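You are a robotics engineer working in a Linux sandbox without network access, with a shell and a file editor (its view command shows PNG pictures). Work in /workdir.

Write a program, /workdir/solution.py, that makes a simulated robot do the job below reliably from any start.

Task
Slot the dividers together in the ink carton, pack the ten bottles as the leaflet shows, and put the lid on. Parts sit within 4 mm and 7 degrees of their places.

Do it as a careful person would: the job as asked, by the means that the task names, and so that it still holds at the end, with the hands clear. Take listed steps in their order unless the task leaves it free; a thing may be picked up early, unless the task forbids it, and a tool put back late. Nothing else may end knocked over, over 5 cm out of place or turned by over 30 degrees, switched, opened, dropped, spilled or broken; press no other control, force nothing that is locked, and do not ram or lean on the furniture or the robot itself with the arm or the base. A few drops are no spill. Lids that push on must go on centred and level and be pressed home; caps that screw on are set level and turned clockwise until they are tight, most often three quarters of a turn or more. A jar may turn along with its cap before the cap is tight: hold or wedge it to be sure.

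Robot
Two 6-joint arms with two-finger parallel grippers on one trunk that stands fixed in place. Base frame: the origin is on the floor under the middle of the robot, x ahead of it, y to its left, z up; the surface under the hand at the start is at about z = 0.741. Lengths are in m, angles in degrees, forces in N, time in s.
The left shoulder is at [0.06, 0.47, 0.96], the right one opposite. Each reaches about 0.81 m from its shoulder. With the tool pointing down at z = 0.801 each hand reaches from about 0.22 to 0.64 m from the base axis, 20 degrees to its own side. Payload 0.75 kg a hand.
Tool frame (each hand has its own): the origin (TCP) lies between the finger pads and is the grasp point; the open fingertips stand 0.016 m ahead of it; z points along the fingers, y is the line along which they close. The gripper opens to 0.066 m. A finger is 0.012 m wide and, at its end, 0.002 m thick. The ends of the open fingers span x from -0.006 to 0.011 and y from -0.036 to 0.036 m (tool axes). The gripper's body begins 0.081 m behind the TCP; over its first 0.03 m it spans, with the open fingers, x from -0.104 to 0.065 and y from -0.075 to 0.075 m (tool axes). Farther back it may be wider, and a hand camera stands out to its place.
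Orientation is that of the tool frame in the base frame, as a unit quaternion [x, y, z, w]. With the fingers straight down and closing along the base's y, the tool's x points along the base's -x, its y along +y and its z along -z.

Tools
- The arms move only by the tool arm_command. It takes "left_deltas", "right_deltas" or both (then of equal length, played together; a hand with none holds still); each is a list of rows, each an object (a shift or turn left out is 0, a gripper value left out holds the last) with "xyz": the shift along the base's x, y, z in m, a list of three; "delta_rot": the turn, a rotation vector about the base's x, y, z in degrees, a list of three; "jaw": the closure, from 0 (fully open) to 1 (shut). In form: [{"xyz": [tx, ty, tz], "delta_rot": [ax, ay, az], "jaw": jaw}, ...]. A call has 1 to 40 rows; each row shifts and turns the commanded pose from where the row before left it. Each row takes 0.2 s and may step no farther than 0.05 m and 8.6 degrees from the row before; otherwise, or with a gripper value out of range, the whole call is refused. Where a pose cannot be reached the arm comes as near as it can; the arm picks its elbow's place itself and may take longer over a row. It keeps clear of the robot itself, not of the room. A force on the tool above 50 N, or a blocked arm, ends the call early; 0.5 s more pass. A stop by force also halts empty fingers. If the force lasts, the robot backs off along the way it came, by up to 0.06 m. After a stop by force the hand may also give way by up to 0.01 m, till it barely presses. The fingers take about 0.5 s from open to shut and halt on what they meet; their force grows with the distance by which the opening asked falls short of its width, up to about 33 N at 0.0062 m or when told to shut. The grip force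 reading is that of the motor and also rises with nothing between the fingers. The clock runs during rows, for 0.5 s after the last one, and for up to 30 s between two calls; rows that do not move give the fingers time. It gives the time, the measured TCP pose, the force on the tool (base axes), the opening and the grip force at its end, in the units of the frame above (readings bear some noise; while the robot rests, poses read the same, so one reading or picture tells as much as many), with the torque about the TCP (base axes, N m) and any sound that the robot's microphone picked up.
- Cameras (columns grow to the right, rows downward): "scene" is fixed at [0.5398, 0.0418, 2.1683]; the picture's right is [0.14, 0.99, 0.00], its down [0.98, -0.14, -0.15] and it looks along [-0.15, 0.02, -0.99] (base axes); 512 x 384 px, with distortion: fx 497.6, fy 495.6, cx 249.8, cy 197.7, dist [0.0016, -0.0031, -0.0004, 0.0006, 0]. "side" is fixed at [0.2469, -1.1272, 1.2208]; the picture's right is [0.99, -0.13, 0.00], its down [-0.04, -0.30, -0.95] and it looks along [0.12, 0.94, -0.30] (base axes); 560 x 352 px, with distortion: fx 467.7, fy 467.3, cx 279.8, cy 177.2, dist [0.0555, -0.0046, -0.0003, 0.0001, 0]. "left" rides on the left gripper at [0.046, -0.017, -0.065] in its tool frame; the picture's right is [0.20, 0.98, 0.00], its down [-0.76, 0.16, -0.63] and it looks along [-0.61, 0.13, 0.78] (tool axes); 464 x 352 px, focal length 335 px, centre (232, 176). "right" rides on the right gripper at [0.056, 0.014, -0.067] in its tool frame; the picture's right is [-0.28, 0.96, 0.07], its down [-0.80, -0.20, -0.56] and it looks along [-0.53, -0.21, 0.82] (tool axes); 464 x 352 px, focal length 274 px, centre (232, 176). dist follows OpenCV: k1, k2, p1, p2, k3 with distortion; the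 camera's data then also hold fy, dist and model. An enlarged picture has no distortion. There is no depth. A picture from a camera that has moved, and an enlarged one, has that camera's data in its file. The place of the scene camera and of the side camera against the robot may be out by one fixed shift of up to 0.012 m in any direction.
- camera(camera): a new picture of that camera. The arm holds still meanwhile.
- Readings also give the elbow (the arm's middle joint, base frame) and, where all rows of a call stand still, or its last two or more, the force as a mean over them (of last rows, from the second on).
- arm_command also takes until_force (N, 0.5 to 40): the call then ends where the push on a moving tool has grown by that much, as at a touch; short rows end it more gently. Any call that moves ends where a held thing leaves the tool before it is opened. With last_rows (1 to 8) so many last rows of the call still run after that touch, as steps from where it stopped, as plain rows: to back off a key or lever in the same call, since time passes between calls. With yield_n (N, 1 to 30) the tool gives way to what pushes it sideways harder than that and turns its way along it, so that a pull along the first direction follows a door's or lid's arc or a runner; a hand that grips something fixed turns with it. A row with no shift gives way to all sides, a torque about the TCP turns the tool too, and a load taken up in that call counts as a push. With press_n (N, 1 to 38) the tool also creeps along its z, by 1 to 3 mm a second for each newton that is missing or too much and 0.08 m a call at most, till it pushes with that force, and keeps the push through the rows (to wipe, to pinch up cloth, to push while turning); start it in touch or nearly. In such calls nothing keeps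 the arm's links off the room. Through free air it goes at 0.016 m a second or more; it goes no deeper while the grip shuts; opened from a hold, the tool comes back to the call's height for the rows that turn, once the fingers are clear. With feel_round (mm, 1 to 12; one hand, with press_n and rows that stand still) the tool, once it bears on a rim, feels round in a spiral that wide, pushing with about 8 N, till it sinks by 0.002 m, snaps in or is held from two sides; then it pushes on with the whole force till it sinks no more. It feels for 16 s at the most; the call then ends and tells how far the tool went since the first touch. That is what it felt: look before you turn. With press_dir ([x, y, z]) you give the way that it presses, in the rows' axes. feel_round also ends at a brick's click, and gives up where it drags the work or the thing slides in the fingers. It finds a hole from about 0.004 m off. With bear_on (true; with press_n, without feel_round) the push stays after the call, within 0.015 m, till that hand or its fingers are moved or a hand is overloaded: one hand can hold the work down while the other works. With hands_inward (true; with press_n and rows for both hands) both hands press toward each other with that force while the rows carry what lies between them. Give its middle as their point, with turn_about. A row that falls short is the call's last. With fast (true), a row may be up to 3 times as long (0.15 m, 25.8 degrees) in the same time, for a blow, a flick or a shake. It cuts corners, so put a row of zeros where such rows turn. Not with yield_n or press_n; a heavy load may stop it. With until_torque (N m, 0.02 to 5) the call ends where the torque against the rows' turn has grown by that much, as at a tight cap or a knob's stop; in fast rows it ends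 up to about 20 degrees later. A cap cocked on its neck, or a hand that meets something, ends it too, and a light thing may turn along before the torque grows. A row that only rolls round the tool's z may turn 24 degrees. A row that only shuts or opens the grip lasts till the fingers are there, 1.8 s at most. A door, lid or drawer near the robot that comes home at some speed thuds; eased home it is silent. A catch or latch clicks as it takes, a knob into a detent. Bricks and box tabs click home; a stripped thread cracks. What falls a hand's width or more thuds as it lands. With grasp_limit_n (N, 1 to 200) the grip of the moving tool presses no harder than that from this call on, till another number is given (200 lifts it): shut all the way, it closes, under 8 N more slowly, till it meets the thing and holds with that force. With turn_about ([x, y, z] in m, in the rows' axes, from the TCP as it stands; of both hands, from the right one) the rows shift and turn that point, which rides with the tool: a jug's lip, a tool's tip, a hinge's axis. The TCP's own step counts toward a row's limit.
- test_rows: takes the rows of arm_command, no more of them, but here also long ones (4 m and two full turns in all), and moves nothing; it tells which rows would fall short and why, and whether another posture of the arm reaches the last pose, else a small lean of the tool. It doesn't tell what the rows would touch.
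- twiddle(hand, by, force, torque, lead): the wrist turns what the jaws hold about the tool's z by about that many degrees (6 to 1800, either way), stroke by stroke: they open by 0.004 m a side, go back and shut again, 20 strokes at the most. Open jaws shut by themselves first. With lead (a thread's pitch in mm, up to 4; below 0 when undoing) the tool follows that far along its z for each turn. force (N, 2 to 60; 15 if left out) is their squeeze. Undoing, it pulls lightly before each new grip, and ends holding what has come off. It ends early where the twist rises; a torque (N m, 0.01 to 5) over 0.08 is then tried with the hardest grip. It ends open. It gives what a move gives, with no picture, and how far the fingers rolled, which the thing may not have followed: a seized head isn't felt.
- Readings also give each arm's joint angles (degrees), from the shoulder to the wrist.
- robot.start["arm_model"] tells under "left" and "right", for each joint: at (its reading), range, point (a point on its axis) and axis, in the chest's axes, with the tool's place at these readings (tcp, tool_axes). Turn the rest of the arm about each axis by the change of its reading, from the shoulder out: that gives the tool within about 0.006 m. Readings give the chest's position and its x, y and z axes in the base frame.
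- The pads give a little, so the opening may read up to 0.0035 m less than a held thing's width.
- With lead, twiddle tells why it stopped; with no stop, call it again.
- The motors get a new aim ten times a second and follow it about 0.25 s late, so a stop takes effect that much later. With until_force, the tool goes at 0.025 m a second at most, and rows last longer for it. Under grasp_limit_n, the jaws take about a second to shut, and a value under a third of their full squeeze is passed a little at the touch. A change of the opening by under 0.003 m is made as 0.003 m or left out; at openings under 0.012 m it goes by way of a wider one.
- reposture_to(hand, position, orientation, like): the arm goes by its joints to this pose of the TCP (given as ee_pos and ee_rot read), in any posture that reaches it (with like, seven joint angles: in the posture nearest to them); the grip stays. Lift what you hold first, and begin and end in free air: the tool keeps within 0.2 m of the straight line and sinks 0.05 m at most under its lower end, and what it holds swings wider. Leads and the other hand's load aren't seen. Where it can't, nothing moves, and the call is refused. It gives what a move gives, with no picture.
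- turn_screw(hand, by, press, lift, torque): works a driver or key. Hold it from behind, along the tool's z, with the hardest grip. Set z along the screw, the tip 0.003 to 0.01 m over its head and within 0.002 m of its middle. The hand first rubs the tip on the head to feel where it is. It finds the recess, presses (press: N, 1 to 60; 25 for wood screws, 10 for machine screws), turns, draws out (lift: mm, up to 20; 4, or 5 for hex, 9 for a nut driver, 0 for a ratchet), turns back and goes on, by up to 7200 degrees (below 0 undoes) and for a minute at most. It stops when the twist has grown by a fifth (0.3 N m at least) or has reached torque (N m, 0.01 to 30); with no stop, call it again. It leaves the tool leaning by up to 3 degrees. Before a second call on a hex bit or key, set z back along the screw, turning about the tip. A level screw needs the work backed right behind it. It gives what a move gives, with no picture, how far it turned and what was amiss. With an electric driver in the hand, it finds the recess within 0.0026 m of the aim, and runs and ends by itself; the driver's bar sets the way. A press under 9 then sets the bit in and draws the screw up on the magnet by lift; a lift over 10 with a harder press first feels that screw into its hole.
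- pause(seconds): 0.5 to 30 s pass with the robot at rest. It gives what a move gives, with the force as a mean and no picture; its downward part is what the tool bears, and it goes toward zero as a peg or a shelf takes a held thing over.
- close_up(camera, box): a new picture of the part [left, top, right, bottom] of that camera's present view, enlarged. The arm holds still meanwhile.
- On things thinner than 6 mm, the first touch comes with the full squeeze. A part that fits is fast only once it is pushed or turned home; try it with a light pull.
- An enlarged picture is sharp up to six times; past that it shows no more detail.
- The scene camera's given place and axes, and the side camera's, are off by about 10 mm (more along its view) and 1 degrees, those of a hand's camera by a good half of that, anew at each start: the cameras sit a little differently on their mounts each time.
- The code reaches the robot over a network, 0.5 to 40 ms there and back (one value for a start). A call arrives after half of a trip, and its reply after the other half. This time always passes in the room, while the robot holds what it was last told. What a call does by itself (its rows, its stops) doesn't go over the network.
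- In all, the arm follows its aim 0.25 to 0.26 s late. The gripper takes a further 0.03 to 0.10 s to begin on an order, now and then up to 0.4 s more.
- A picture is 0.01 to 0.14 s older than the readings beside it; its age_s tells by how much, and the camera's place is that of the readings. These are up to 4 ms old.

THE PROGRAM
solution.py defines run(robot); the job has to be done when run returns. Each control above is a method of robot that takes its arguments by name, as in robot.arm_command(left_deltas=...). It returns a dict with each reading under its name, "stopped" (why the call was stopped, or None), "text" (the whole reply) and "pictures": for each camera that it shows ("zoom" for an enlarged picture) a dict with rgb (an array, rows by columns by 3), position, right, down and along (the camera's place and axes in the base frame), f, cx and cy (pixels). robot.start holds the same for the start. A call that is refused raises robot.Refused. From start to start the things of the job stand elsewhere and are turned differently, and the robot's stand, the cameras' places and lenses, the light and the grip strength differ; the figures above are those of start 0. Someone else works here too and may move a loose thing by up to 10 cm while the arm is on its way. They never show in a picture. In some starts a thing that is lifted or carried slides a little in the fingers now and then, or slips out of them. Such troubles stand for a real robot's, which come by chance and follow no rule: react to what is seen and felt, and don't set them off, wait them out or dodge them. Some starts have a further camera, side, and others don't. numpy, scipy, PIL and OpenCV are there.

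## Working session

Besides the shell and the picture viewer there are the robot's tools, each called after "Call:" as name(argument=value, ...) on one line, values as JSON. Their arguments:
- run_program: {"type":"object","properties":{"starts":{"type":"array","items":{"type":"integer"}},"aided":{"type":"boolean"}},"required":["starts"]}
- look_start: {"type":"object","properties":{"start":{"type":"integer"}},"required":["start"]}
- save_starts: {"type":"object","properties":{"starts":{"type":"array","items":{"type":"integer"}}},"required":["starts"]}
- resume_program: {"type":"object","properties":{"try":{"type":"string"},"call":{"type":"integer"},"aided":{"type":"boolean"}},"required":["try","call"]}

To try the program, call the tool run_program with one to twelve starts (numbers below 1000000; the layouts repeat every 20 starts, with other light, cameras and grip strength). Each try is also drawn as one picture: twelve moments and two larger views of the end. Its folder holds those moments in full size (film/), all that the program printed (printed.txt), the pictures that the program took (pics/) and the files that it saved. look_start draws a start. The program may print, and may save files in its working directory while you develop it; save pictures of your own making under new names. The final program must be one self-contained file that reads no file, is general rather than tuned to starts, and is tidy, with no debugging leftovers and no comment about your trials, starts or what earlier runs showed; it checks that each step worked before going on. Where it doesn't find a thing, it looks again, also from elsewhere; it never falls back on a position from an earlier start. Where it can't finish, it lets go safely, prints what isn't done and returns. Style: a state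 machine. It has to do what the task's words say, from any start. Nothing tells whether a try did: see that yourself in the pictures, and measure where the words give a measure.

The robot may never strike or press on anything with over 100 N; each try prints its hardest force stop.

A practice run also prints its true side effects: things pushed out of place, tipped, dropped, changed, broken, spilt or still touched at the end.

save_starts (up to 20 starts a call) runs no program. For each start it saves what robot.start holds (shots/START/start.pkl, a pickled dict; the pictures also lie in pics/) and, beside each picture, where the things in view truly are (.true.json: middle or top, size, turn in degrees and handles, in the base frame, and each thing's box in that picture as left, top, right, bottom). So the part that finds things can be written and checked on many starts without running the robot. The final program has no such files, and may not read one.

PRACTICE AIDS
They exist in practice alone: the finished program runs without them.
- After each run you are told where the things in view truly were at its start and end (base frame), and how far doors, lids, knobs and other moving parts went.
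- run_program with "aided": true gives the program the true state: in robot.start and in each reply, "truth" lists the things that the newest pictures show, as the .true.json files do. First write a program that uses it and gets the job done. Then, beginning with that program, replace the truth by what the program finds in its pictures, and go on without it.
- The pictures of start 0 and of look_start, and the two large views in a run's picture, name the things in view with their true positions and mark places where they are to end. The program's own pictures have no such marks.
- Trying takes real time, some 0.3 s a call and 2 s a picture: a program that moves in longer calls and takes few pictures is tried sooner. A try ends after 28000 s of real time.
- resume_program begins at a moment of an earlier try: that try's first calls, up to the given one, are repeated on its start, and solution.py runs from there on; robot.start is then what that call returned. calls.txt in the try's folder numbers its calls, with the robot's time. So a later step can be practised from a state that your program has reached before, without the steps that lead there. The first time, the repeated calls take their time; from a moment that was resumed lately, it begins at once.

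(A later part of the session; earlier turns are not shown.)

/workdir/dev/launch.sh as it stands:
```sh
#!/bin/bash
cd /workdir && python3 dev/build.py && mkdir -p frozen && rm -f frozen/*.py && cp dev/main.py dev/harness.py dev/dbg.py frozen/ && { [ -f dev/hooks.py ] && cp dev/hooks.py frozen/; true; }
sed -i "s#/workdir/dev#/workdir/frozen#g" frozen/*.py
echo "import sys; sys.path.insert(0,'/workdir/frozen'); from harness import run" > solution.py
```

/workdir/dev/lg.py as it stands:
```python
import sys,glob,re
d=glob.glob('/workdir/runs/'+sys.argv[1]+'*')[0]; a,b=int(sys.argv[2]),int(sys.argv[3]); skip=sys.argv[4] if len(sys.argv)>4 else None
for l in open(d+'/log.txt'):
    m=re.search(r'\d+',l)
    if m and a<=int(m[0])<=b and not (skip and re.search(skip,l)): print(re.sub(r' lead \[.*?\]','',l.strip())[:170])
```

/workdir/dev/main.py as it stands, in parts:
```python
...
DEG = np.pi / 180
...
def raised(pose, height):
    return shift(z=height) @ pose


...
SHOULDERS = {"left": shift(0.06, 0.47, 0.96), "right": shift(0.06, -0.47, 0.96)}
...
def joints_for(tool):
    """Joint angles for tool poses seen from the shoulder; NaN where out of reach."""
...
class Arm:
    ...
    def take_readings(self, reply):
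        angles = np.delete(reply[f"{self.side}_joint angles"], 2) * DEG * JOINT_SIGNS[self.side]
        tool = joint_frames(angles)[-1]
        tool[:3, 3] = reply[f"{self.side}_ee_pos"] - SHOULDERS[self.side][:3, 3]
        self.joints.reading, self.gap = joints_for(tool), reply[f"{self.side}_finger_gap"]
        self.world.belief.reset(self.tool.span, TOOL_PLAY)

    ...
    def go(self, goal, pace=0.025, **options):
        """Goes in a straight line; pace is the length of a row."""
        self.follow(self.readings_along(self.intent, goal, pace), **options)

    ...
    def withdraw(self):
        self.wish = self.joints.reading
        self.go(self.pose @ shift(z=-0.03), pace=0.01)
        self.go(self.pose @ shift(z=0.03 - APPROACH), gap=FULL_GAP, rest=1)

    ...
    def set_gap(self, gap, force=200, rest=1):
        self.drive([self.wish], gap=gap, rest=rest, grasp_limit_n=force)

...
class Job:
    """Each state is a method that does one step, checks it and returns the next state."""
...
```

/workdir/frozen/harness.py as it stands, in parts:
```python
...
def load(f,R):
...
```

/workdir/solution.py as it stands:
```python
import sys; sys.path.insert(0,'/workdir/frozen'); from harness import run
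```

```bash
cd /workdir/dev && grep -E "TRIAL|PRINT|^[0-9]+ t" ../runs/026_start204/log.txt | cut -c1-200 | head -150
```

```text
TRIAL A 1.4 13.4 9
136 t241 LOWER><lambda> est [-0.6 1 0.9 0.1 -0.1 0.5] true-est [-0.3 -0.5 0.2] tilt 1
TRIAL B 2.5 14.3 0
146 t252 LOWER><lambda> est [1.3 -1.5 1.3 -0.3 -0.2 -0.1] true-est [-1.2 1.4 -0.2] tilt 1
TRIAL C 2.5 13.700000000000001 10
156 t264 LOWER><lambda> est [-0.5 2.5 1.4 0.7 -0.1 0.1] true-est [0.1 -0.8 -0.3] tilt 1
TRIAL A 1.4 13.4 1
164 t272 LOWER><lambda> est [-0.4 -0.7 2.3 0.3 0.1 0] true-est [0.7 -0.5 -0.2] tilt 1
TRIAL B 2.5 14.3 1
174 t283 LOWER><lambda> est [-0.9 -1.9 1.2 -0.2 0.3 0.1] true-est [-0.2 0.1 -0.1] tilt 0
TRIAL C 3.1 14 11
186 t296 LOWER><lambda> est [0.9 -0.3 0.1 0 0 0.2] true-est [-0.1 -0.2 0.1] tilt 0
TRIAL A 1.4 13.4 5
194 t305 LOWER><lambda> est [0.1 1.5 0 0.4 0 0.1] true-est [-0.5 0 0.1] tilt 1
TRIAL B 2.5 14.3 1
203 t315 LOWER><lambda> est [-0.5 2 1.6 0.6 -0.1 0.2] true-est [0.7 0.5 0.6] tilt 1
TRIAL C 2.5 14.3 0
212 t326 LOWER><lambda> est [-0.3 1.2 0.1 0.2 0.1 -0.1] true-est [0.3 -1.1 1] tilt 1
TRIAL A 1.4 13.4 0
221 t335 LOWER><lambda> est [-0.1 -1.5 0.8 -0.5 -0.1 0.5] true-est [1.2 3 0.3] tilt 1
TRIAL B 2.5 14.3 0
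PRINT 225 Setback: the left arm stopped: stopped in row 4 (left hand): the held thing left the tool; the commanded pose is now the measured one.
225 t342 RECOVER>release 
228 t346 RELEASE>verify 
229 t346 VERIFY>choose est [-0.3 2.4 0 -0.5 0 -1] true-est [-0.4 0.1 0.1] tilt 0
229 t346 CHOOSE>choose_first_short 
229 t346 CHOOSE_FIRST_SHORT>steady left short divider cost 1.7 at [360.9 436.7] -> seat [62.7 0 -90] q [-49.9 43.5 77.5 -1.7 48 11.4] tilt 10
239 t368 STEADY>inspect 
241 t376 INSPECT>grasp 
246 t381 GRASP>take_up 
249 t383 TAKE_UP>carry 
250 t387 CARRY>align 
256 t391 ALIGN>lower est [-0.3 1 60.2 -0.1 0.3 -0.1] true-est [-1.5 -0.3 -0.1] tilt 0
266 t400 LOWER>release est [-0.6 1.8 0.1 -0.2 -0.2 -0.1] true-est [-0.4 -0.4 0] tilt 0
269 t404 RELEASE>verify 
270 t404 VERIFY>choose est [-0.2 0.2 0 -0.2 -0.8 -0.6] true-est [0.4 0.3 0.1] tilt 0
273 t408 CHOOSE>inspect left short divider cost 2.2 at [331.5 439.7] -> seat [-62.6 0 -90] q [-64.2 42.5 79.5 1.6 47 -5.1] tilt 10
276 t419 INSPECT>grasp 
281 t425 GRASP>take_up 
284 t427 TAKE_UP>carry 
285 t431 CARRY>align 
290 t435 ALIGN>lower est [-0.2 1.5 62.5 -0.2 0.2 0] true-est [0.5 0.1 0.6] tilt 1
297 t444 LOWER>ease est [-0.7 0.5 21.8 -0.7 0.2 -0.2] true-est [-0.4 0.4 0.3] tilt 1
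299 t446 EASE>lower 
303 t450 LOWER>release est [0 1.9 -0.1 0.1 0 -0.4] true-est [0.3 -0.7 1.2] tilt 0
306 t453 RELEASE>verify 
307 t453 VERIFY>choose est [0.3 0.3 0 -0.2 -0.2 0] true-est [0.2 0.3 0.1] tilt 0
307 t453 CHOOSE>inspect left short divider cost 1.6 at [298.6 444.1] -> seat [-20.9 0 -90] q [-59.4 41.9 80.8 0.3 46.3 1.4] tilt 10
309 t458 INSPECT>grasp 
318 t467 GRASP>take_up 
321 t469 TAKE_UP>carry 
322 t473 CARRY>align 
330 t479 ALIGN>lower est [0.6 -0.3 57.8 0 -0.3 0] true-est [-0.7 0 0.3] tilt 1
341 t488 LOWER>release est [0.1 0.6 -0.3 -0.1 0.2 -0.1] true-est [-0.7 0.4 0.4] tilt 1
344 t492 RELEASE>verify 
345 t492 VERIFY>choose est [0 -0.2 0.5 0.1 -0.1 -0.1] true-est [-0.2 -0.1 -0.4] tilt 0
345 t492 CHOOSE>inspect left short divider cost 2.1 at [266.5 448.5] -> seat [20.9 0 -90] q [-54.6 42.2 80 -0.8 46.7 6.8] tilt 10
347 t498 INSPECT>grasp 
353 t504 GRASP>take_up 
356 t506 TAKE_UP>carry 
PRINT 357 Setback: the left arm is held back.
358 t512 RECOVER>survey 
369 t518 SURVEY>seek missing [] ['red', 'black', 'blue']
369 t518 SEEK>carry 
370 t526 CARRY>align 
381 t534 ALIGN>lower est [-0.3 0.9 55.3 -0.4 -0.1 -0.1] true-est [-1.7 -0.6 -0.2] tilt 0
388 t541 LOWER>release est [-0.6 1 0.2 0.2 0.1 0] true-est [-1.5 -0.4 -0.1] tilt 0
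391 t544 RELEASE>verify 
392 t544 VERIFY>choose est [-0.8 0.3 -0.1 -0.3 -0.1 -0.3] true-est [-1.2 0.1 0.2] tilt 0
392 t544 CHOOSE>inspect left red bottle cost 0.3 at [329.8 101.3] -> seat [83.5 21 -60] q [-49.5 40.9 76.3 4.6 52.3 -21] tilt 10
394 t548 INSPECT>grasp 
399 t553 GRASP>take_up 
401 t555 TAKE_UP>carry 
402 t557 CARRY>align 
407 t560 ALIGN>lower est [-0.2 0.5 62.5 0 0.2 0] true-est [-0.5 -0.7 -0.5] tilt 0
413 t567 LOWER>release est [-1.1 1.8 0.4 -0.1 0 -0.3] true-est [-0.6 -0.2 -0.4] tilt 0
416 t572 RELEASE>verify 
417 t572 VERIFY>choose est [-0.9 1.2 0.6 -0.2 -0.2 0] true-est [-0.7 0.2 -0.6] tilt 0
417 t572 CHOOSE>inspect left red bottle cost 0.7 at [290 210.1] -> seat [83.5 -21 -60] q [-50.3 49.4 60 4.4 60.2 -21.3] tilt 10
419 t575 INSPECT>grasp 
425 t581 GRASP>take_up 
427 t584 TAKE_UP>carry 
PRINT 428 Setback: the left arm stopped: stopped in row 1 (left hand): the held thing left the tool; the commanded pose is now the measured one.
429 t586 RECOVER>survey 
440 t592 SURVEY>seek missing [] ['red', 'black', 'blue']
440 t592 SEEK>choose 
440 t592 CHOOSE>inspect right red bottle cost 1.3 at [596.1 -175.8] -> seat [83.5 -21 40] q [50.5 52.8 56.6 9.1 48.9 -24.4] tilt 25
442 t598 INSPECT>grasp 
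447 t603 GRASP>take_up 
449 t606 TAKE_UP>carry 
450 t607 CARRY>align 
457 t613 ALIGN>lower est [-0.5 0.3 58.8 0 0.2 0] true-est [-0.4 -0.4 0.2] tilt 1
463 t620 LOWER>release est [-0.3 -1.3 0.3 -0.2 -0.3 -0.2] true-est [0.1 -0.3 -0.4] tilt 1
466 t624 RELEASE>verify 
467 t624 VERIFY>choose est [0.8 -0.9 0.2 0.4 -0.3 0] true-est [-0.9 -0.3 -0.2] tilt 0
467 t624 CHOOSE>inspect right red bottle cost 1.1 at [411.4 -364.7] -> seat [41.8 -21 50] q [52.3 50.7 58.3 5.9 59.3 -30.3] tilt 15
469 t627 INSPECT>grasp 
475 t632 GRASP>take_up 
477 t635 TAKE_UP>carry 
478 t638 CARRY>align 
485 t643 ALIGN>lower est [-1.1 0.7 61.6 0.2 -0.5 -0.1] true-est [-0.1 0.1 -0.7] tilt 1
499 t658 LOWER>release est [-2.3 0.6 0.6 0 0 0] true-est [-0.6 -0.3 -0.6] tilt 0
502 t662 RELEASE>verify 
503 t662 VERIFY>choose est [-1.6 0.5 1 0 -0.5 0] true-est [-0.4 0.7 -1] tilt 0
PRINT 503 Setback: no red bottle is within reach.
503 t662 RECOVER>survey 
514 t672 SURVEY>seek missing [] ['red', 'black', 'blue']
514 t672 SEEK>choose 
PRINT 514 Setback: no red bottle is within reach.
514 t672 RECOVER>survey 
524 t672 SURVEY>seek missing [] ['red', 'black', 'blue']
524 t672 SEEK>choose 
PRINT 524 Setback: no red bottle is within reach.
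524 t672 RECOVER>survey 
534 t672 SURVEY>seek missing [] ['red', 'black', 'blue']
534 t672 SEEK>choose 
PRINT 534 Setback: no red bottle is within reach.
534 t672 RECOVER>survey 
544 t672 SURVEY>seek missing [] ['red', 'black', 'blue']
544 t672 SEEK>choose 
PRINT 544 Setback: no red bottle is within reach.
544 t672 RECOVER>survey 
554 t672 SURVEY>seek missing [] ['red', 'black', 'blue']
554 t672 SEEK>choose 
PRINT 554 Setback: no red bottle is within reach.
554 t672 RECOVER>survey 
564 t672 SURVEY>seek missing [] ['red', 'black', 'blue']
564 t672 SEEK>choose 
PRINT 564 Setback: no red bottle is within reach.
564 t672 RECOVER>survey 
574 t672 SURVEY>seek missing [] ['red', 'black', 'blue']
574 t672 SEEK>choose 
PRINT 574 Setback: no red bottle is within reach.
574 t672 RECOVER>survey 
584 t672 SURVEY>seek missing [] ['red', 'black', 'blue']
584 t672 SEEK>choose 
PRINT 584 Setback: no red bottle is within reach.
584 t672 PUT_BACK>recover 
584 t672 GIVE_UP>report 
PRINT 584 Not done, not in place: blue bottle, blue bottle, blue bottle, blue bottle, red bottle, black bottle, black bottle, lid.
```

View /workdir/runs/026_start204/film.png

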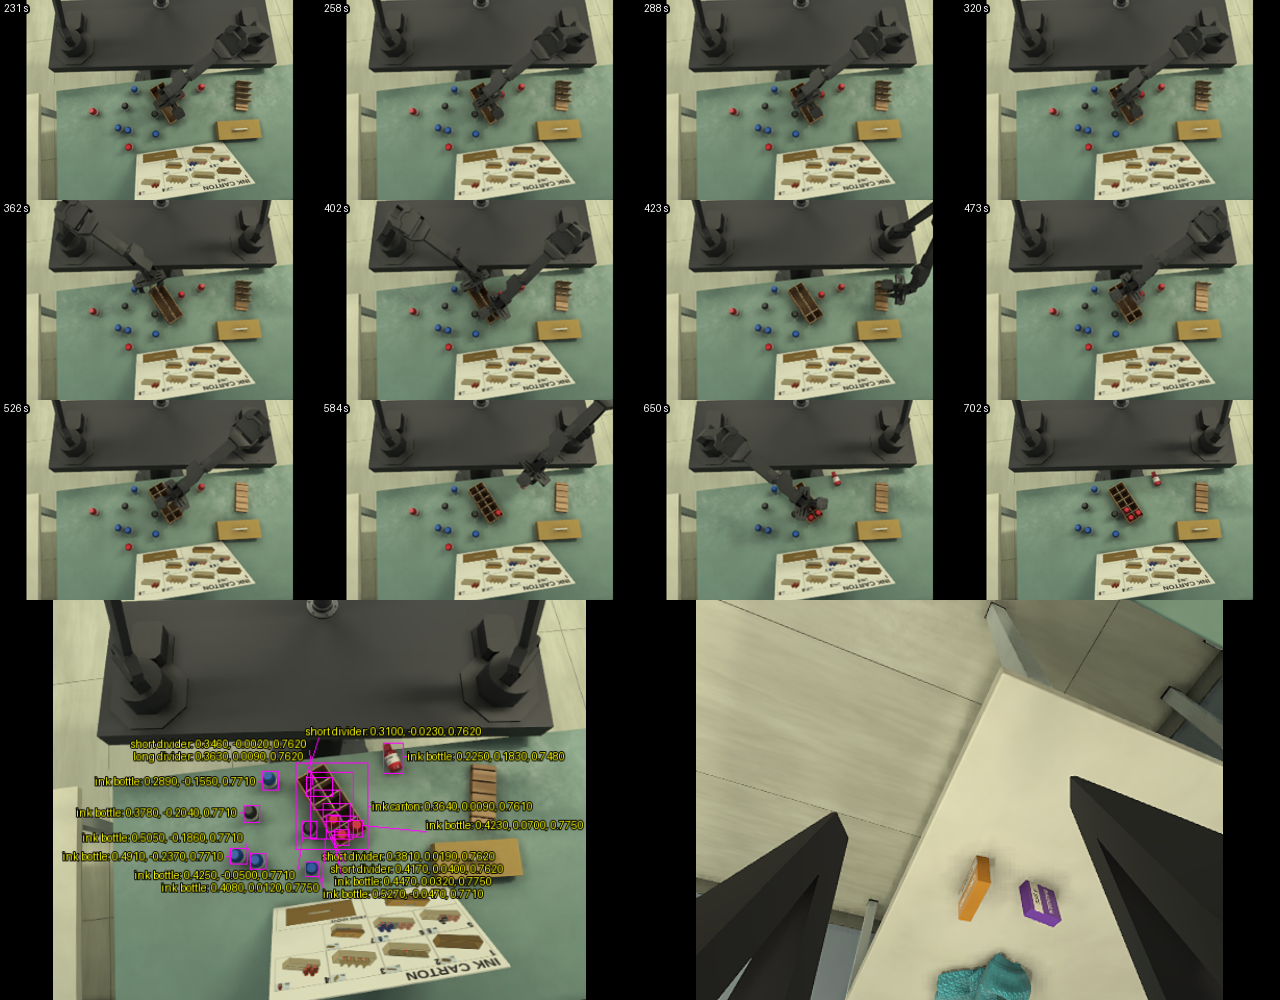

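```bash
cd /workdir/dev && python3 lg.py 026_start204 220 226 | cut -c1-220; echo; python3 lg.py 026_start204 350 359 | cut -c1-220; echo; python3 lg.py 026_start204 423 430 | cut -c1-220; grep -nE "^ *(22[2-6]|35[4-8]|42[5-9])\b" ../runs/026_start204/calls.txt | cut -c1-250
```

```text
mv 220 l [378.4 20.5 796.9] off [0.9 -1.5 -0.2 -0.1 -0.2 0.5] -+-+-- gap 1.4 F [-9 15.3 1.1]
mv 221 l [377.8 21 790.4] off [0.6 -1.5 0.3 -0.5 -0.5 0.5] -+++-- gap 1.4 F [1.7 -3.3 3.5]
221 t335 LOWER><lambda> est [-0.1 -1.5 0.8 -0.5 -0.1 0.5] true-est [1.2 3 0.3] tilt 1
mv 222 l [377.7 21.4 789] off [0.4 -1.1 -1.1 -0.3 -0.4 0.4] -+++-- gap 2.5 F [1.7 -2.8 3.6]
mv 223 l [378.2 21.2 789.1] off [1 -1.3 -1 -0.3 -0.6 0.4] -+++-- gap 14.3 F [-0.4 0.9 -1]
mv 224 l [377.8 21.3 789.5] off [0.5 -1.2 -0.6 -0.3 -0.4 0.4] -+++-- gap 1.4 F [3 -5.2 0.7]
PRINT 225 Setback: the left arm stopped: stopped in row 4 (left hand): the held thing left the tool; the commanded pose is now the measured one.
225 t342 RECOVER>release
mv 226 l [380.8 14.8 815.8] off [4.2 -4.8 7.3 -1.1 -0.6 0.1] 000000 gap 28 F [-3.6 6.1 -0.7]

mv 350 l [266.2 429.5 794.2] off [-1.7 0.4 -1.3 0 0.4 -0.1] ++++-- gap 16.2 F [0 -2.2 5.1]
mv 351 l [267.7 429.9 791.3] off [-0.3 -0.1 0.7 -0.2 -0.1 -0.1] ++++-- gap 16.2 F [1.6 -1.8 5.8]
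mv 352 l [264.5 430.5 790.2] off [-1 0.2 -0.7 0.2 0.3 0] -++-+- gap 16.2 F [-1.6 0.7 3.7]
mv 353 l [264 430.7 790.1] off [-0.5 0.2 -0.1 0.1 0.2 -0.1] -++-+- gap 1.7 F [2.8 -2.3 4.8]
353 t504 GRASP>take_up
mv 354 l [271.4 428.2 818.1] off [6.9 -2.3 5.9 -0.5 -1.6 0] ----++ gap 1.7 F [-1.5 -0.5 -9]
see 355 rack q0.66 n170 [0.3 -0.1 0.2 0 0 0.1] sd [0.1 0.6 0.2 0.1 0.1 0.1]
mv 356 l [275.2 428.3 901.6] off [10.3 -2.1 4.9 0 -1.8 -0.1] ----++ gap 1.7 F [2.2 0.9 -7.7]
356 t506 TAKE_UP>carry
mv 357 l [386.3 53.4 854.7] off [7.8 11.4 -34.1 2.2 3.5 0.9] -+--++ gap 1.7 F [-10 12 -0.3]
PRINT 357 Setback: the left arm is held back.
mv 358 l [395.6 59.1 880.9] off [9.3 5.7 -20.3 0.7 2.6 0.3] ---++- gap 1.7 F [-2.2 2.8 -4.3]
358 t512 RECOVER>survey
mv 359 l [223.2 684.6 1029.4] off [3.2 4.6 -0.6 -1.8 -0.7 0.7] +-+++- gap 1.7 F [6.2 8.8 2.7]

mv 423 l [289.6 208.2 811.3] off [-1.1 -0.5 -0.3 -0.2 0.1 -0.1] ++-+-- gap 35.8 F [-4.3 3.2 3.9]
mv 424 l [290.6 209 811.3] off [0.3 0.3 -0.1 0 0 0.2] ++-+-- gap 35.8 F [-3.5 4.3 3.9]
mv 425 l [290.8 209.1 811] off [0.1 0.1 -0.3 0 0 -0.1] ++-+-- gap 20.2 F [-3.3 4.1 4.1]
425 t581 GRASP>take_up
mv 426 l [291.8 209.7 833.2] off [1.1 0.7 -0.1 0 -0.2 0] +--++- gap 20.2 F [-0.7 1.4 -8.6]
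mv 427 l [297.9 208.5 915.3] off [7.3 -0.2 -2.3 0.3 -1 1.1] +--++- gap 21.8 F [0.3 -0.6 -7.7]
427 t584 TAKE_UP>carry
PRINT 428 Setback: the left arm stopped: stopped in row 1 (left hand): the held thing left the tool; the commanded pose is now the measured one.
mv 429 l [303 200.6 918.7] off [-0.6 -2.3 -4.4 -0.1 -2.1 0.2] 000000 gap 36.1 F [2.3 -1.4 3.2]
429 t586 RECOVER>survey
mv 430 l [219.6 680.7 1023.5] off [-0.4 0.7 -6.5 2.7 1.1 1.2] +---++ gap 36.1 F [1.9 0.5 -6.3]
222:222 336.5 s arm_command
223:223 339.2 s arm_command
224:224 340.4 s arm_command
225:225 342.4 s arm_command
226:226 343.3 s arm_command
354:354 504.9 s arm_command
355:355 504.9 s close_up
356:356 506.3 s arm_command
357:357 510.6 s arm_command
358:358 512.1 s arm_command
425:425 581.3 s arm_command
426:426 582.4 s arm_command
427:427 583.7 s arm_command
428:428 584.8 s arm_command
429:429 585.8 s arm_command
```

```bash
cd /workdir && cat src/60_plan.py
```

```text
# ------------------------------------------------------------------------------------ planning

CARRYING_HEIGHT = 0.106
HALF_TURNS = turn("z", np.array([0, np.pi]))
ANY_TURN = turn("z", np.arange(0, 360, 10) * DEG)

BETWEEN_PADS = spread(4, 0.1, 5, 0.3, 8, 0.25)
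DANGLING = spread(4, 0.5, 5, 5, 6, 2)

Handling = namedtuple("Handling", "grips costs symmetries width opening force play")
Move = namedtuple("Move", "cost arm thing handling grip symmetry base place seat")


def pinch(places, tilts):
    """Tool poses with the middle of the pads at these places, leaning in the plane of the pads."""
    return places @ turn("y", -tilts) @ POINTING_DOWN @ shift(-2.7 * MM, 0, -8 * MM)


class Planner:
    """Chooses the arm, the grip and the place for each move.

    With a variety above zero it also takes grips that are not the cheapest.
    """

    def __init__(self, world, arms):
        self.world, self.arms = world, arms
        self.variety = 0

    def handling(self, thing, packing):
        """The ways to hold a thing."""
        world, sized = self.world, self.world.sized
        if thing in world.bottles:
            low, best, high = (45, 55, 115) if thing.is_lying else (-20, 10, 35 if packing else 60)
            tilts = np.arange(low, high + 1, 5)
            return Handling(pinch(sized(z=BOTTLE_HEIGHT - 9.5), tilts * DEG), ((tilts - best) / 20) ** 2,
                            HALF_TURNS if thing.is_lying else ANY_TURN, 2 * CAP_RADIUS * MM, 0.036, 200, BETWEEN_PADS)
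        if thing is world.carton:
            side, along, tilts = grid(np.arange(4), (0, -30, 30, -60, 60), np.arange(-50, 51, 10) * DEG)
            on_end = side % 2
            places = turn("z", side * np.pi / 2) @ sized(
                along / (1 + 1.4 * on_end), (np.where(on_end, *CARTON_SIZE[:2]) - WALL) / 2, CARTON_SIZE[2] - 13)
            return Handling(pinch(places, tilts), (tilts / (35 * DEG)) ** 2 + (along / 20) ** 2 + 1.5 * on_end,
                            HALF_TURNS, WALL * MM, 0.02, 15, DANGLING)
        tilts = np.arange(-40, 41, 10) * DEG
        if thing is world.lid:
            rolls, tilts = grid(tilts, tilts)
            return Handling(pinch(sized(z=HANDLE_HEIGHT) @ turn("x", rolls), tilts),
                            (tilts / (20 * DEG)) ** 2 + (rolls / (12 * DEG)) ** 2,
                            HALF_TURNS, 2 * HANDLE_RADIUS * MM, 0.03, 200, DANGLING)
        offset, opening = (0, 0.028) if thing is world.long_divider else (-20, 0.016)
        return Handling(pinch(sized(offset, 0, CARD_HEIGHT - 12), tilts), (tilts / (20 * DEG)) ** 2,
                        HALF_TURNS, CARD_THICKNESS * MM, opening, 200, BETWEEN_PADS)

    def stance(self, thing):
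        """The pose of a thing, with a divider that leans in its slot taken as upright."""
        return raised(on_ground(thing.pose), thing.pose[2, 3]) if thing in self.world.dividers else thing.pose

    def awkwardness(self, arm, tools, gap, solids):
        """The cost of taking a thing up, or putting it down, at each of these tool poses."""
        roll = np.nan_to_num(arm.joints.reading_for(tools)[..., [3, 5]])
        cost = (arm.strain(tools) + arm.strain(tools @ shift(z=-APPROACH))
                + arm.strain(raised(tools, CARRYING_HEIGHT)) + np.sum((roll / [0.8, 2.2]) ** 2, axis=-1))
        possible = np.isfinite(cost)
        if possible.any():
            way = tools[possible][:, None] @ shift(z=-np.array([0, 0.02, APPROACH]))
            clearance = arm.clearance(way, gap, solids).min(axis=1)
            cost[possible] += np.where(clearance > 1.5 * MM, 4 * ramp(clearance, 9 * MM, 1.5 * MM) ** 2, np.inf)
        return cost

    def best_move(self, thing, base, places, extra=0.0):
        """The cheapest Move of a thing to one of the places on a base frame, or None."""
        packing = base is self.world.carton.frame
        handling, solids, best = self.handling(thing, packing), self.world.solids(thing), None
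        for arm in self.arms:
            taking = self.awkwardness(arm, self.stance(thing) @ handling.symmetries @ handling.grips[:, None],
                                      handling.opening, solids)
            taking += (handling.costs + self.variety * RANDOM.random(len(taking)))[:, None]
            taking += self.variety * (RANDOM.random() + RANDOM.random(len(handling.symmetries)))
            for k in np.argsort(taking.min(axis=1)):
                if taking[k].min() + np.min(extra) >= (best.cost if best else np.inf):
                    break
                ends = places[:, None] @ handling.symmetries
                costs = (taking[k].min() + np.reshape(extra, (-1, 1))
                         + self.awkwardness(arm, base.pose @ ends @ handling.grips[k], handling.opening, solids))
                choice = np.unravel_index(costs.argmin(), costs.shape)
                if costs[choice] < (best.cost if best else np.inf):
                    best = Move(costs[choice], arm, thing, handling, handling.grips[k],
                                handling.symmetries[taking[k].argmin()], base, ends[choice],
                                places[choice[0]] if packing else None)
        return best

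    def steadying(self, move):
        """The cost, and the grip on the long divider, for the other hand to keep it up during a move."""
        helper, divider = move.arm.partner, self.world.long_divider
        along, tilts, flips = grid((-85, -75, -45, 45, 75, 85), np.arange(-50, 51, 10) * DEG, (0, np.pi))
        grips = pinch(self.world.sized(along, 0, CARD_HEIGHT - 6) @ turn("z", flips), tilts)
        tools = divider.pose @ grips
        costs = self.awkwardness(helper, tools, 0.028, self.world.solids(divider)) + (tilts / (50 * DEG)) ** 2
        end = move.base.pose @ move.place @ move.grip
        worker = [move.arm.balls(move.arm.joints.reading_for(pose)) for pose in
                  [end @ shift(z=-APPROACH), *raised(end, np.linspace(0, CARRYING_HEIGHT, 4))]]
        for k in np.flatnonzero(np.isfinite(costs)):
            apart = min(gap_between(helper.balls(helper.joints.reading_for(tools[k])), balls) for balls in worker)
            costs[k] += 6 * ramp(apart, 0.06, 0.015) ** 2 if apart > 0.015 else np.inf
        return costs.min(), grips[costs.argmin()]

    def rack_pull(self):
        """The shift that takes the rack far enough from the robot's body for a hand to get at all dividers."""
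        rack = self.world.rack
        arm, away = self.nearest_arm(rack), rack.pose[:3, 1] * np.sign(rack.pose[0, 1])
        handling = self.handling(self.world.short_dividers[0], True)
        places = [self.stance(divider) @ handling.symmetries for divider in self.world.riders(rack.frame)]
        for length in (0, 0.02, 0.033):
            tools = [shift(*(length - 0.008) * away) @ place @ handling.grips[:, None] for place in places]
            if all(self.awkwardness(arm, choices, handling.opening, []).min() < 4 for choices in tools):
                break
        return length * away

    def effort(self, arm, places, tilts):
        """The cost of working above places with the best of these outward tilts."""
        above = shift(places[..., 0, 3], places[..., 1, 3], self.world.table.pose[2, 3] + 0.18)
        above = above @ turn("z", arm.bearing(places))
        return np.min([arm.strain(pinch(above, tilt * DEG)) + (tilt / 25) ** 2 for tilt in tilts], axis=0)

    def nearest_arm(self, thing):
        return min(self.arms, key=lambda arm: norm((thing.pose - SHOULDERS[arm.side])[:2, 3]))

    def crowding(self, shape, places, solids):
        """How near the solids come to a shape that is put at each of these places on the table."""
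        distances = np.full(len(places), 0.2)
        for other, pose in solids:
            near = norm(places[:, :2, 3] - pose[:2, 3], axis=1) < shape.extent + other.extent + 0.06
            points = carry(inv(places[near] @ stretch(self.world.scale)) @ pose, skin_of(other)[::2])
            points[..., 2] = 1 * MM
            distances[near] = np.minimum(distances[near], distance_to(shape, points).min(axis=1))
        return distances

    def work_place(self):
        """Where on the table the carton is best packed, and the bottles that are in the way there."""
        world = self.world
        x, y, yaw = grid(np.arange(0.25, 0.48, 0.02), np.arange(-0.16, 0.17, 0.02), np.arange(0, 180, 15) * DEG)
        places = np.vstack([[world.carton.frame.local], shift(x, y) @ turn("z", yaw)])
        slots = places[:, None] @ world.sized(SLOTS[:2])
        cells = places[:, None] @ world.sized(*grid((-2 * CELL_PITCH, 2 * CELL_PITCH), (-22, 22)))
        cost = (2 * self.effort(self.nearest_arm(world.rack), slots, [0]).max(axis=1)
                + self.effort(self.nearest_arm(world.lid), places, [0]))
        helper = self.nearest_arm(world.rack).partner
        cost += 12 * np.sin(yaw_of(places) - helper.bearing(places)) ** 4
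        for arm in self.arms:
            share = np.mean([self.nearest_arm(bottle) is arm for bottle in world.bottles])
            cost += (0.3 + 2 * share) * self.effort(arm, cells, range(0, 31, 5)).clip(max=20).mean(axis=1)
        margin = world.inside_table(carry(places, border(*CARTON_SIZE[:2], 300) * MM * world.scale)).min(axis=1)
        cost += np.where(margin > 8 * MM, 2 * ramp(margin, 0.035, 0.008) ** 2, np.inf)
        cost[0] -= 1.5
        places, cost = places[np.isfinite(cost)], cost[np.isfinite(cost)]
        if not len(places):
            raise Setback("there is no place on the table where both hands reach the carton")
        room = self.crowding(CARTON, places, world.solids(world.carton, *world.bottles))
        bottles = [bottle for bottle in world.bottles if bottle.found]
        in_the_way = np.array([self.crowding(CARTON, places, [(bottle.shape, bottle.pose)]) < 0.012
                               for bottle in bottles])
        cost += np.where(room > 0.012, ramp(room, 0.04, 0.012), 100) + 0.8 * in_the_way.sum(axis=0)
        return places[cost.argmin()], list(itertools.compress(bottles, in_the_way[:, cost.argmin()]))

    def move_aside(self, thing, goals=None, reserved=None):
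        """A Move of a thing to a free spot on the table, from which one grip can take it on to a goal.

        A bottle that lies is set upright, or failing that is laid down with its cap toward the robot.
        """
        world = self.world
        yaws = [0] if thing in world.bottles and not thing.is_lying else np.arange(0, 180, 30) * DEG
        x, y, yaw = grid(np.arange(0.22, 0.66, 0.025), np.arange(-0.6, 0.62, 0.025), yaws)
        places = shift(x, y) @ turn("z", yaw)
        solids = world.solids(thing) + ([] if reserved is None else [(CARTON, reserved)])
        room = self.crowding(thing.shape, places, solids)
        margin = world.inside_table(carry(places, skin_of(thing.shape))).min(axis=1)
        way = norm(places[:, :2, 3] - thing.pose[:2, 3], axis=1)
        cost = np.min([self.effort(arm, places, [tilt]) + (0 if goals is None else self.effort(arm, goals, [tilt]).min())
                       for arm in self.arms for tilt in range(0, 31, 5)], axis=0)
        cost = 2 * cost + np.where((room > 0.018) & (margin > 0.02) & (way > 0.03), 2 * ramp(room, 0.06, 0.018) + way, np.inf)
        choices = [(places, cost)]
        if thing.is_lying:
            choices.append((places @ turn("z", 105 * DEG) @ inv(world.bottle_side),
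                            np.where(np.minimum(room, margin) > 0.06, cost + 4 * np.abs(yaw - 75 * DEG), np.inf)))
        for places, cost in choices:
            order = np.argsort(cost)[:np.isfinite(cost).sum()]
            for first in range(0, min(len(order), 100 * len(yaws) + 200), 30):
                some = order[first:first + 30]
                move = self.best_move(thing, world.table, places[some], cost[some])
                if move:
                    return move
        return None

    def detour(self, things, goals):
        """A Move after which one of these things is easier to get at: of the thing, or of a bottle beside it."""
        world = self.world
        moves = [move for thing in things if thing not in world.dividers and (move := self.move_aside(thing, goals))]
        neighbours = [(min(self.crowding(bottle.shape, bottle.pose[None], [(thing.shape, thing.pose)])[0]
                           for thing in things), bottle)
                      for bottle in world.riders(world.table) if bottle in world.bottles and bottle not in things]
        for distance, bottle in sorted(neighbours, key=lambda entry: entry[0]):
            if not moves and distance < 0.08 and (move := self.move_aside(bottle, reserved=on_ground(things[0].pose))):
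                moves = [move]
        return min(moves, key=lambda move: move.cost, default=None)
```

```bash
cd /workdir && for d in runs/0[12]*; do [ -f $d/log.txt ] && echo "$(basename $d) grasps $(grep -c ' GRASP>' $d/log.txt) left: $(grep -E 'PRINT.*(left the tool|not in the fingers|slipped)' $d/log.txt | awk '{printf "%s ", $2}')"; done | awk '$3>0' | column -c 200; grep -E "mv (34[5-9]|35[0-9]|370) " runs/026_start204/log.txt | cut -c1-200
```

```text
      mv 346 l [263.9 418.1 869.2] off [1.5 -0.5 9.8 0.4 -2.8 -1] lead [0.9 3.5 1.1 0.4 -3.1 -0.4] ++++-- gap 66.1 F [-0.4 -1.1 6.7]
      mv 348 l [264.6 422.9 835.5] off [-2.3 0.6 0.6 -0.2 -0.1 0.3] lead [0.9 4.1 0.6 0.4 -3.1 -0.1] +++--+ gap 16.2 F [0.4 -0.4 5.2]
      mv 349 l [266.5 424.8 818.1] off [-0.9 -0.6 0.9 -0.1 -0.2 0] lead [1.1 4.5 0.4 0.5 -3.2 0] ++++-- gap 16.2 F [1.7 -1.5 6.1]
      mv 350 l [266.2 429.5 794.2] off [-1.7 0.4 -1.3 0 0.4 -0.1] lead [1.1 4.2 0.3 0.8 -3.1 -0.4] ++++-- gap 16.2 F [0 -2.2 5.1]
      mv 351 l [267.7 429.9 791.3] off [-0.3 -0.1 0.7 -0.2 -0.1 -0.1] lead [1 4.5 0.2 1.1 -3.1 -0.7] ++++-- gap 16.2 F [1.6 -1.8 5.8]
      mv 352 l [264.5 430.5 790.2] off [-1 0.2 -0.7 0.2 0.3 0] lead [1 4.3 0.2 0.8 -2.8 -0.5] -++-+- gap 16.2 F [-1.6 0.7 3.7]
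      mv 353 l [264 430.7 790.1] off [-0.5 0.2 -0.1 0.1 0.2 -0.1] lead [1 4.5 0.2 0.9 -3 -0.7] -++-+- gap 1.7 F [2.8 -2.3 4.8]
      mv 354 l [271.4 428.2 818.1] off [6.9 -2.3 5.9 -0.5 -1.6 0] lead [1 2.3 0.1 0.6 -3 -0.1] ----++ gap 1.7 F [-1.5 -0.5 -9]
      mv 356 l [275.2 428.3 901.6] off [10.3 -2.1 4.9 0 -1.8 -0.1] lead [1.1 0.9 0.8 -0.2 -2.3 0.4] ----++ gap 1.7 F [2.2 0.9 -7.7]
      mv 357 l [386.3 53.4 854.7] off [7.8 11.4 -34.1 2.2 3.5 0.9] lead [-0.9 0.2 1.5 1.7 -2.8 -1.3] -+--++ gap 1.7 F [-10 12 -0.3]
      mv 358 l [395.6 59.1 880.9] off [9.3 5.7 -20.3 0.7 2.6 0.3] lead [-0.7 -2.2 2.3 1.7 -3 -1.7] ---++- gap 1.7 F [-2.2 2.8 -4.3]
      mv 359 l [223.2 684.6 1029.4] off [3.2 4.6 -0.6 -1.8 -0.7 0.7] lead [0 -0.9 2.9 1.6 -2.9 -0.5] +-+++- gap 1.7 F [6.2 8.8 2.7]
      mv 370 l [380.3 49.6 865.3] off [1.7 7.9 -23.6 2.1 1.8 -0.5] lead [-1 0.2 1.9 2.1 -3.4 -1.8] -+-+-+ gap 1.7 F [-8.7 11.1 0.5]bash: column: command not found
```

```bash
cd /workdir && for d in runs/0[12]*; do [ -f $d/log.txt ] && echo "$(basename $d) g $(grep -c ' GRASP>' $d/log.txt) : $(grep -E 'PRINT.*(left the tool|not in the fingers|slipped)' $d/log.txt | awk '{printf "%s ", $2}')"; done | awk '$3>0' | tr '\n' ';' | sed 's/_start/_/g'; echo; cat > dev/rr.py <<'E'
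import pickle,sys
def replies(d):
    f=open('/workdir/runs/'+d+'/replies.pkl','rb'); out=[('start',{},pickle.load(f))]
    while True:
        try: out.append(pickle.load(f))
        except EOFError: return out
if __name__=='__main__':
    L=replies(sys.argv[1]); off=int(sys.argv[2])
    for n in sys.argv[3:]:
        name,kw,r=L[int(n)-off]; print(n,name,str(kw)[:500]); print(r['text'][:1200])
E
python3 dev/rr.py 026_start204 128 225 226 | grep -v "^right"| cut -c1-600
```

```text
013_101 g 3 : ;017_101 g 3 : ;018_101 g 13 : ;019_102 g 8 : ;019_113 g 1 : ;020_102 g 12 : 362 ;020_103 g 17 : ;020_113 g 7 : ;023_200 g 2 : ;023_204 g 3 : ;023_205 g 121 : 881 1454 2104 2748 ;023_206 g 17 : ;023_207 g 18 : ;023_208 g 3 : ;023_209 g 3 : ;023_210 g 19 : ;023_211 g 4 : ;023_212 g 19 : ;023_213 g 18 : ;023_214 g 5 : ;024_204 g 18 : ;024_206 g 18 : ;026_204 g 8 : 225 428 ;
225 arm_command {'left_deltas': [{'xyz': [0.005507307517402915, -0.007018762813383317, 0.03504745367382878], 'delta_rot': [-3.5773071779823535, 0.528893151356516, 0.03673067807217674]}, {'xyz': [-0.0003472588774362517, -4.686004639342656e-05, 0.007055800086990915], 'delta_rot': [-1.1879195275410857, 1.850479070330066, -0.1278548200947973]}, {'xyz': [-0.00036752260535749537, -4.3784665181789695e-05, 0.007034413388653515], 'delta_rot': [-1.1875215485202972, 1.8527576357472892, -0.12776461413310553]}, {}]}
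time: 342.4
left_ee_pos: [0.3684, 0.008, 0.8074]
left_ee_rot: [-0.25, 0.968, -0.009, 0.009]
left_force: [6.3, -10.0, 0.7]
left_torque: [0.23, 0.11, -0.01]
left_finger_gap: 0.0
left_grasp_force: 20.1
left_joint angles: [56.5, 50.0, 0.0, 59.6, -0.7, 69.1, 85.6]
left_elbow: [0.2082, 0.2461, 1.1069]
left joints allow a turn about the tool's z of: [260.0, -90.0]
chest position: [-0.0, 0.0001, 0.9601]
chest axes: [[1.0, 0.0, 0.0], [0.0, 1.0, 0.0], [0.0, 0.0, 1.0]]
stopped in row 4 (left hand): the held thing left the tool; the commanded pose is now the measured one
226 arm_command {'left_deltas': [{'xyz': [0.00546369859321344, -0.006038043715926478, 0.009549133510999397], 'delta_rot': [-1.6206047252463636, -0.827536279577701, 0.3271376012425319], 'jaw': 0.5757575757575757}, {}], 'grasp_limit_n': 200}
time: 343.3
left_ee_pos: [0.3726, 0.0032, 0.8148]
left_ee_rot: [-0.251, 0.968, -0.018, 0.012]
left_force: [-3.6, 6.1, -0.7]
left_torque: [0.02, -0.07, -0.04]
left_finger_gap: 0.028
left_grasp_force: 0.0
left_joint angles: [56.4, 49.9, 0.0, 58.1, -0.6, 69.4, 85.6]
left_elbow: [0.2082, 0.2468, 1.1079]
left joints allow a turn about the tool's z of: [260.0, -90.0]
chest position: [-0.0, 0.0001, 0.9601]
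chest axes: [[1.0, 0.0, 0.0], [0.0, 1.0, 0.0], [0.0, 0.0, 1.0]]
```

```bash
cd /workdir/dev && cat > /tmp/a.py <<'E'
import sys; sys.path.insert(0,'/workdir/dev')
from rr import *
import glob,os
for d in sorted(glob.glob('/workdir/runs/0[12]*')):
    if not os.path.exists(d+'/replies.pkl'): continue
    try: L=replies(os.path.basename(d))
    except Exception as e: print(d,e); continue
    for i,(n,k,r) in enumerate(L):
        if r.get('stopped') and 'left the tool' in r['stopped']:
            side='left' if 'left hand' in r['stopped'] else 'right'
            print(os.path.basename(d),i,r['stopped'][:30],[k for k in r if 'sound' in k or 'heard' in k])
            for j in range(i-5,i+1):
                n2,k2,r2=L[j]
                if 'time' in r2 and side+'_ee_pos' in r2: print('    ',j,n2,len(k2.get(side+'_deltas',[])),r2['time'],r2[side+'_ee_pos'],r2[side+'_finger_gap'],r2[side+'_grasp_force'])
E
python3 /tmp/a.py; grep -n "CAP_RADIUS" ../src/20_shapes.py | head -2
```

```text
020_start102 362 stopped in row 4 (left hand):  []
     357 arm_command 2 521.8 [0.331, 0.2363, 0.8572] 0.036 0.1
     358 arm_command 3 522.9 [0.3318, 0.2361, 0.8339] 0.036 0.1
     359 arm_command 2 523.8 [0.3318, 0.2364, 0.8282] 0.036 0.0
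     360 arm_command 2 524.9 [0.3318, 0.2364, 0.828] 0.0218 29.0
     361 arm_command 4 526.2 [0.3338, 0.2349, 0.8575] 0.0218 29.4
     362 arm_command 4 528.1 [0.3358, 0.2345, 0.9413] 0.0 22.4
023_start205 881 stopped in row 4 (right hand): []
     876 arm_command 1 1121.1 [0.5082, -0.196, 0.8145] 0.0361 0.0
     877 arm_command 1 1122.0 [0.5073, -0.1976, 0.8141] 0.0361 0.0
     878 arm_command 1 1122.7 [0.5081, -0.1977, 0.8118] 0.0361 0.0
     879 arm_command 2 1123.9 [0.508, -0.1977, 0.8117] 0.0225 33.0
     880 arm_command 4 1125.2 [0.5088, -0.1981, 0.8353] 0.0223 33.0
     881 arm_command 4 1127.0 [0.5081, -0.1975, 0.9135] 0.0 26.3
023_start205 2104 stopped in row 4 (right hand): []
     2099 arm_command 2 2496.8 [0.5049, -0.2006, 0.8405] 0.0361 0.1
     2100 arm_command 3 2498.0 [0.5082, -0.198, 0.8208] 0.0361 0.1
     2101 arm_command 2 2498.9 [0.5116, -0.1957, 0.8167] 0.0361 0.1
     2102 arm_command 1 2499.7 [0.5098, -0.1975, 0.816] 0.0361 0.1
     2103 arm_command 2 2500.8 [0.5096, -0.1972, 0.816] 0.0212 32.9
     2104 arm_command 4 2502.8 [0.509, -0.1975, 0.8414] 0.0 25.0
023_start205 2748 stopped in row 4 (right hand): []
     2743 arm_command 2 3208.5 [0.5049, -0.2005, 0.8422] 0.0361 0.0
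     2744 arm_command 3 3209.6 [0.5085, -0.1982, 0.8221] 0.0361 0.0
     2745 arm_command 2 3210.6 [0.5085, -0.1985, 0.8141] 0.0361 0.0
     2746 arm_command 2 3211.9 [0.5081, -0.1986, 0.8127] 0.0212 32.7
     2747 arm_command 4 3213.3 [0.5082, -0.1985, 0.8399] 0.0212 33.0
     2748 arm_command 4 3215.2 [0.5092, -0.1957, 0.9237] 0.0 26.1
026_start204 97 stopped in row 4 (left hand):  []
     92 arm_command 3 334.2 [0.3699, 0.0086, 0.796] 0.0014 28.8
     93 arm_command 2 335.2 [0.3693, 0.0091, 0.7895] 0.0014 29.1
     94 arm_command 4 336.5 [0.3692, 0.0095, 0.7881] 0.0025 2.9
     95 arm_command 7 339.2 [0.3697, 0.0093, 0.7882] 0.0143 0.1
     96 arm_command 2 340.4 [0.3693, 0.0094, 0.7886] 0.0014 29.4
     97 arm_command 4 342.4 [0.3684, 0.008, 0.8074] 0.0 20.1
026_start204 300 stopped in row 1 (left hand):  ['heard']
     295 arm_command 2 579.4 [0.2822, 0.1975, 0.8108] 0.0358 0.2
     296 arm_command 1 580.1 [0.2833, 0.1983, 0.8108] 0.0358 0.0
     297 arm_command 2 581.3 [0.2834, 0.1984, 0.8105] 0.0202 29.0
     298 arm_command 3 582.4 [0.2845, 0.199, 0.8327] 0.0202 28.9
     299 arm_command 4 583.7 [0.2909, 0.1979, 0.9148] 0.0218 0.4
     300 arm_command 13 584.8 [0.2965, 0.1923, 0.9226] 0.0 22.6
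10:BODY_RADIUS, BODY_HEIGHT, CAP_RADIUS, CAP_FOOT, BOTTLE_HEIGHT = 18.6, 53.9, 11.15, 65.0, 84.25
143:    shape.add_edge(CAP_RADIUS * out + BOTTLE_HEIGHT * UP, around, UP, out)
```

```bash
cd /workdir && cat > dev/hooks.py <<'E'
from dbg import *
def hook(job,P):
    def exp(s):
        R=job.robot; arm=job.arms[0]
        short=lambda r: ' | '.join(l for l in r['text'].split('\n') if not l.startswith(('right','chest','left_torque','left_elbow','left_grasp')))
        print('cmd',arm.command[:3,3].round(4))
        print(short(R.test_rows(left_deltas=[{}])))
        print(short(R.test_rows(left_deltas=[{'xyz':[0,0,.05]}])))
        print(short(R.test_rows(left_deltas=[{'xyz':[1,0,0]}])))
        def lead(): return ((joints_for(inv(SHOULDERS['left'])@arm.command)-arm.joints.reading)/DEG).round(2)
        arm.set_gap(.03); arm.withdraw(); arm.go(raised(arm.intent,.06)); print('lead up',lead()); arm.go(raised(arm.intent,-.03)); print('lead down',lead())
        from scipy.spatial.transform import Rotation as Ro
        r=R.reposture_to(hand='left',position=arm.command[:3,3].tolist(),orientation=Ro.from_matrix(arm.command[:3,:3]).as_quat().tolist(),like=list(R.last['left_joint angles'])); print('cmd',arm.command[:3,3].round(4)); print(short(r))
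        arm.take_readings(r)
        for k in range(2): arm.go(raised(arm.intent,.03)); print('lead up',lead()); arm.go(raised(arm.intent,-.03)); print('lead down',lead())
    Job.stand_up=exp
E
dev/launch.sh
```

```text
2138 lines
```

Call:
resume_program(try="024_start204", call=128, aided=true)

```text
start 204: the program ran to its end; ended at 242 s after 13 calls; force stops 0; side effects: none; picture: runs/027_start204/film.png
truly, at the start (base frame, m): ink carton middle [0.466, 0.138, 0.761], turned 83.0 degrees; long divider middle [0.372, 0.425, 0.765], turned -98.0 degrees; short divider middle [0.237, 0.447, 0.765], turned -99.0 degrees; short divider middle [0.271, 0.441, 0.765], turned 81.0 degrees; short divider middle [0.304, 0.436, 0.765], turned 81.0 degrees; short divider middle [0.338, 0.431, 0.765], turned 81.0 degrees; ink bottle middle [0.285, 0.203, 0.771], turned 129.0 degrees; ink bottle middle [0.589, -0.183, 0.771], turned 160.0 degrees; ink bottle middle [0.425, -0.05, 0.771], turned 33.0 degrees; ink bottle middle [0.491, -0.237, 0.771], turned -37.0 degrees; ink bottle middle [0.505, -0.186, 0.771], turned 60.0 degrees; ink bottle middle [0.327, 0.089, 0.771], turned -109.0 degrees; ink bottle middle [0.404, -0.371, 0.771], turned 117.0 degrees; ink bottle middle [0.378, -0.204, 0.771], turned 103.0 degrees; ink bottle middle [0.319, -0.038, 0.771], turned -171.0 degrees; ink bottle middle [0.527, -0.047, 0.771], turned 86.0 degrees
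truly, at the end (base frame, m): ink carton middle [0.365, 0.014, 0.761], turned -151.0 degrees; long divider middle [0.377, -0.005, 0.757], turned 29.0 degrees; short divider middle [0.259, 0.442, 0.765], turned -98.0 degrees; short divider middle [0.293, 0.437, 0.765], turned 82.0 degrees; short divider middle [0.326, 0.432, 0.765], turned 82.0 degrees; short divider middle [0.36, 0.427, 0.765], turned 82.0 degrees; ink bottle middle [0.285, 0.203, 0.771], turned 129.0 degrees; ink bottle middle [0.589, -0.183, 0.771], turned 160.0 degrees; ink bottle middle [0.425, -0.05, 0.771], turned 33.0 degrees; ink bottle middle [0.491, -0.237, 0.771], turned -37.0 degrees; ink bottle middle [0.505, -0.186, 0.771], turned 60.0 degrees; ink bottle middle [0.324, 0.094, 0.771], turned -109.0 degrees; ink bottle middle [0.404, -0.371, 0.771], turned 117.0 degrees; ink bottle middle [0.378, -0.204, 0.771], turned 103.0 degrees; ink bottle middle [0.289, -0.155, 0.771], turned -170.0 degrees; ink bottle middle [0.527, -0.047, 0.771], turned 86.0 degrees
resumed /workdir/runs/024_start204/ck/128_232.3_stand_up.pkl
cmd [0.4 0.0 0.8]
every row is in reach
every row is in reach
left hand would fall short: row 1 (row 1: joint 2 at its end (1 is at the shoulder); short by 0.911 m and 0.0 degrees; no clear posture reaches the last pose from here)
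lead up [ 0.1 -2.2 -0.3 -0.3 -0.5  0.1]
lead down [ 0.1  0.6  0.2 -0.1 -0.8 -0.1]
cmd [0.4 0.0 0.9]
time: 238.7 | left_ee_pos: [0.3668, 0.0122, 0.8714] | left_ee_rot: [-0.237, 0.971, 0.002, 0.01] | left_force: [-6.2, 8.6, 0.6] | left_finger_gap: 0.0655 | left_joint angles: [56.6, 45.5, 0.0, 55.4, -1.1, 78.9, 84.2]
lead up [ 0.1 -2.8 -1.2 -0.1  0.3 -0.2]
lead down [ 0.0  0.1 -0.4  0.1 -0.0 -0.3]
lead up [ 0.0 -2.7 -1.0  0.1  0.3  0.1]
lead down [ 0.0 -0.1 -0.0  0.1 -0.5  0.1]
packed 0 cpu 0
```

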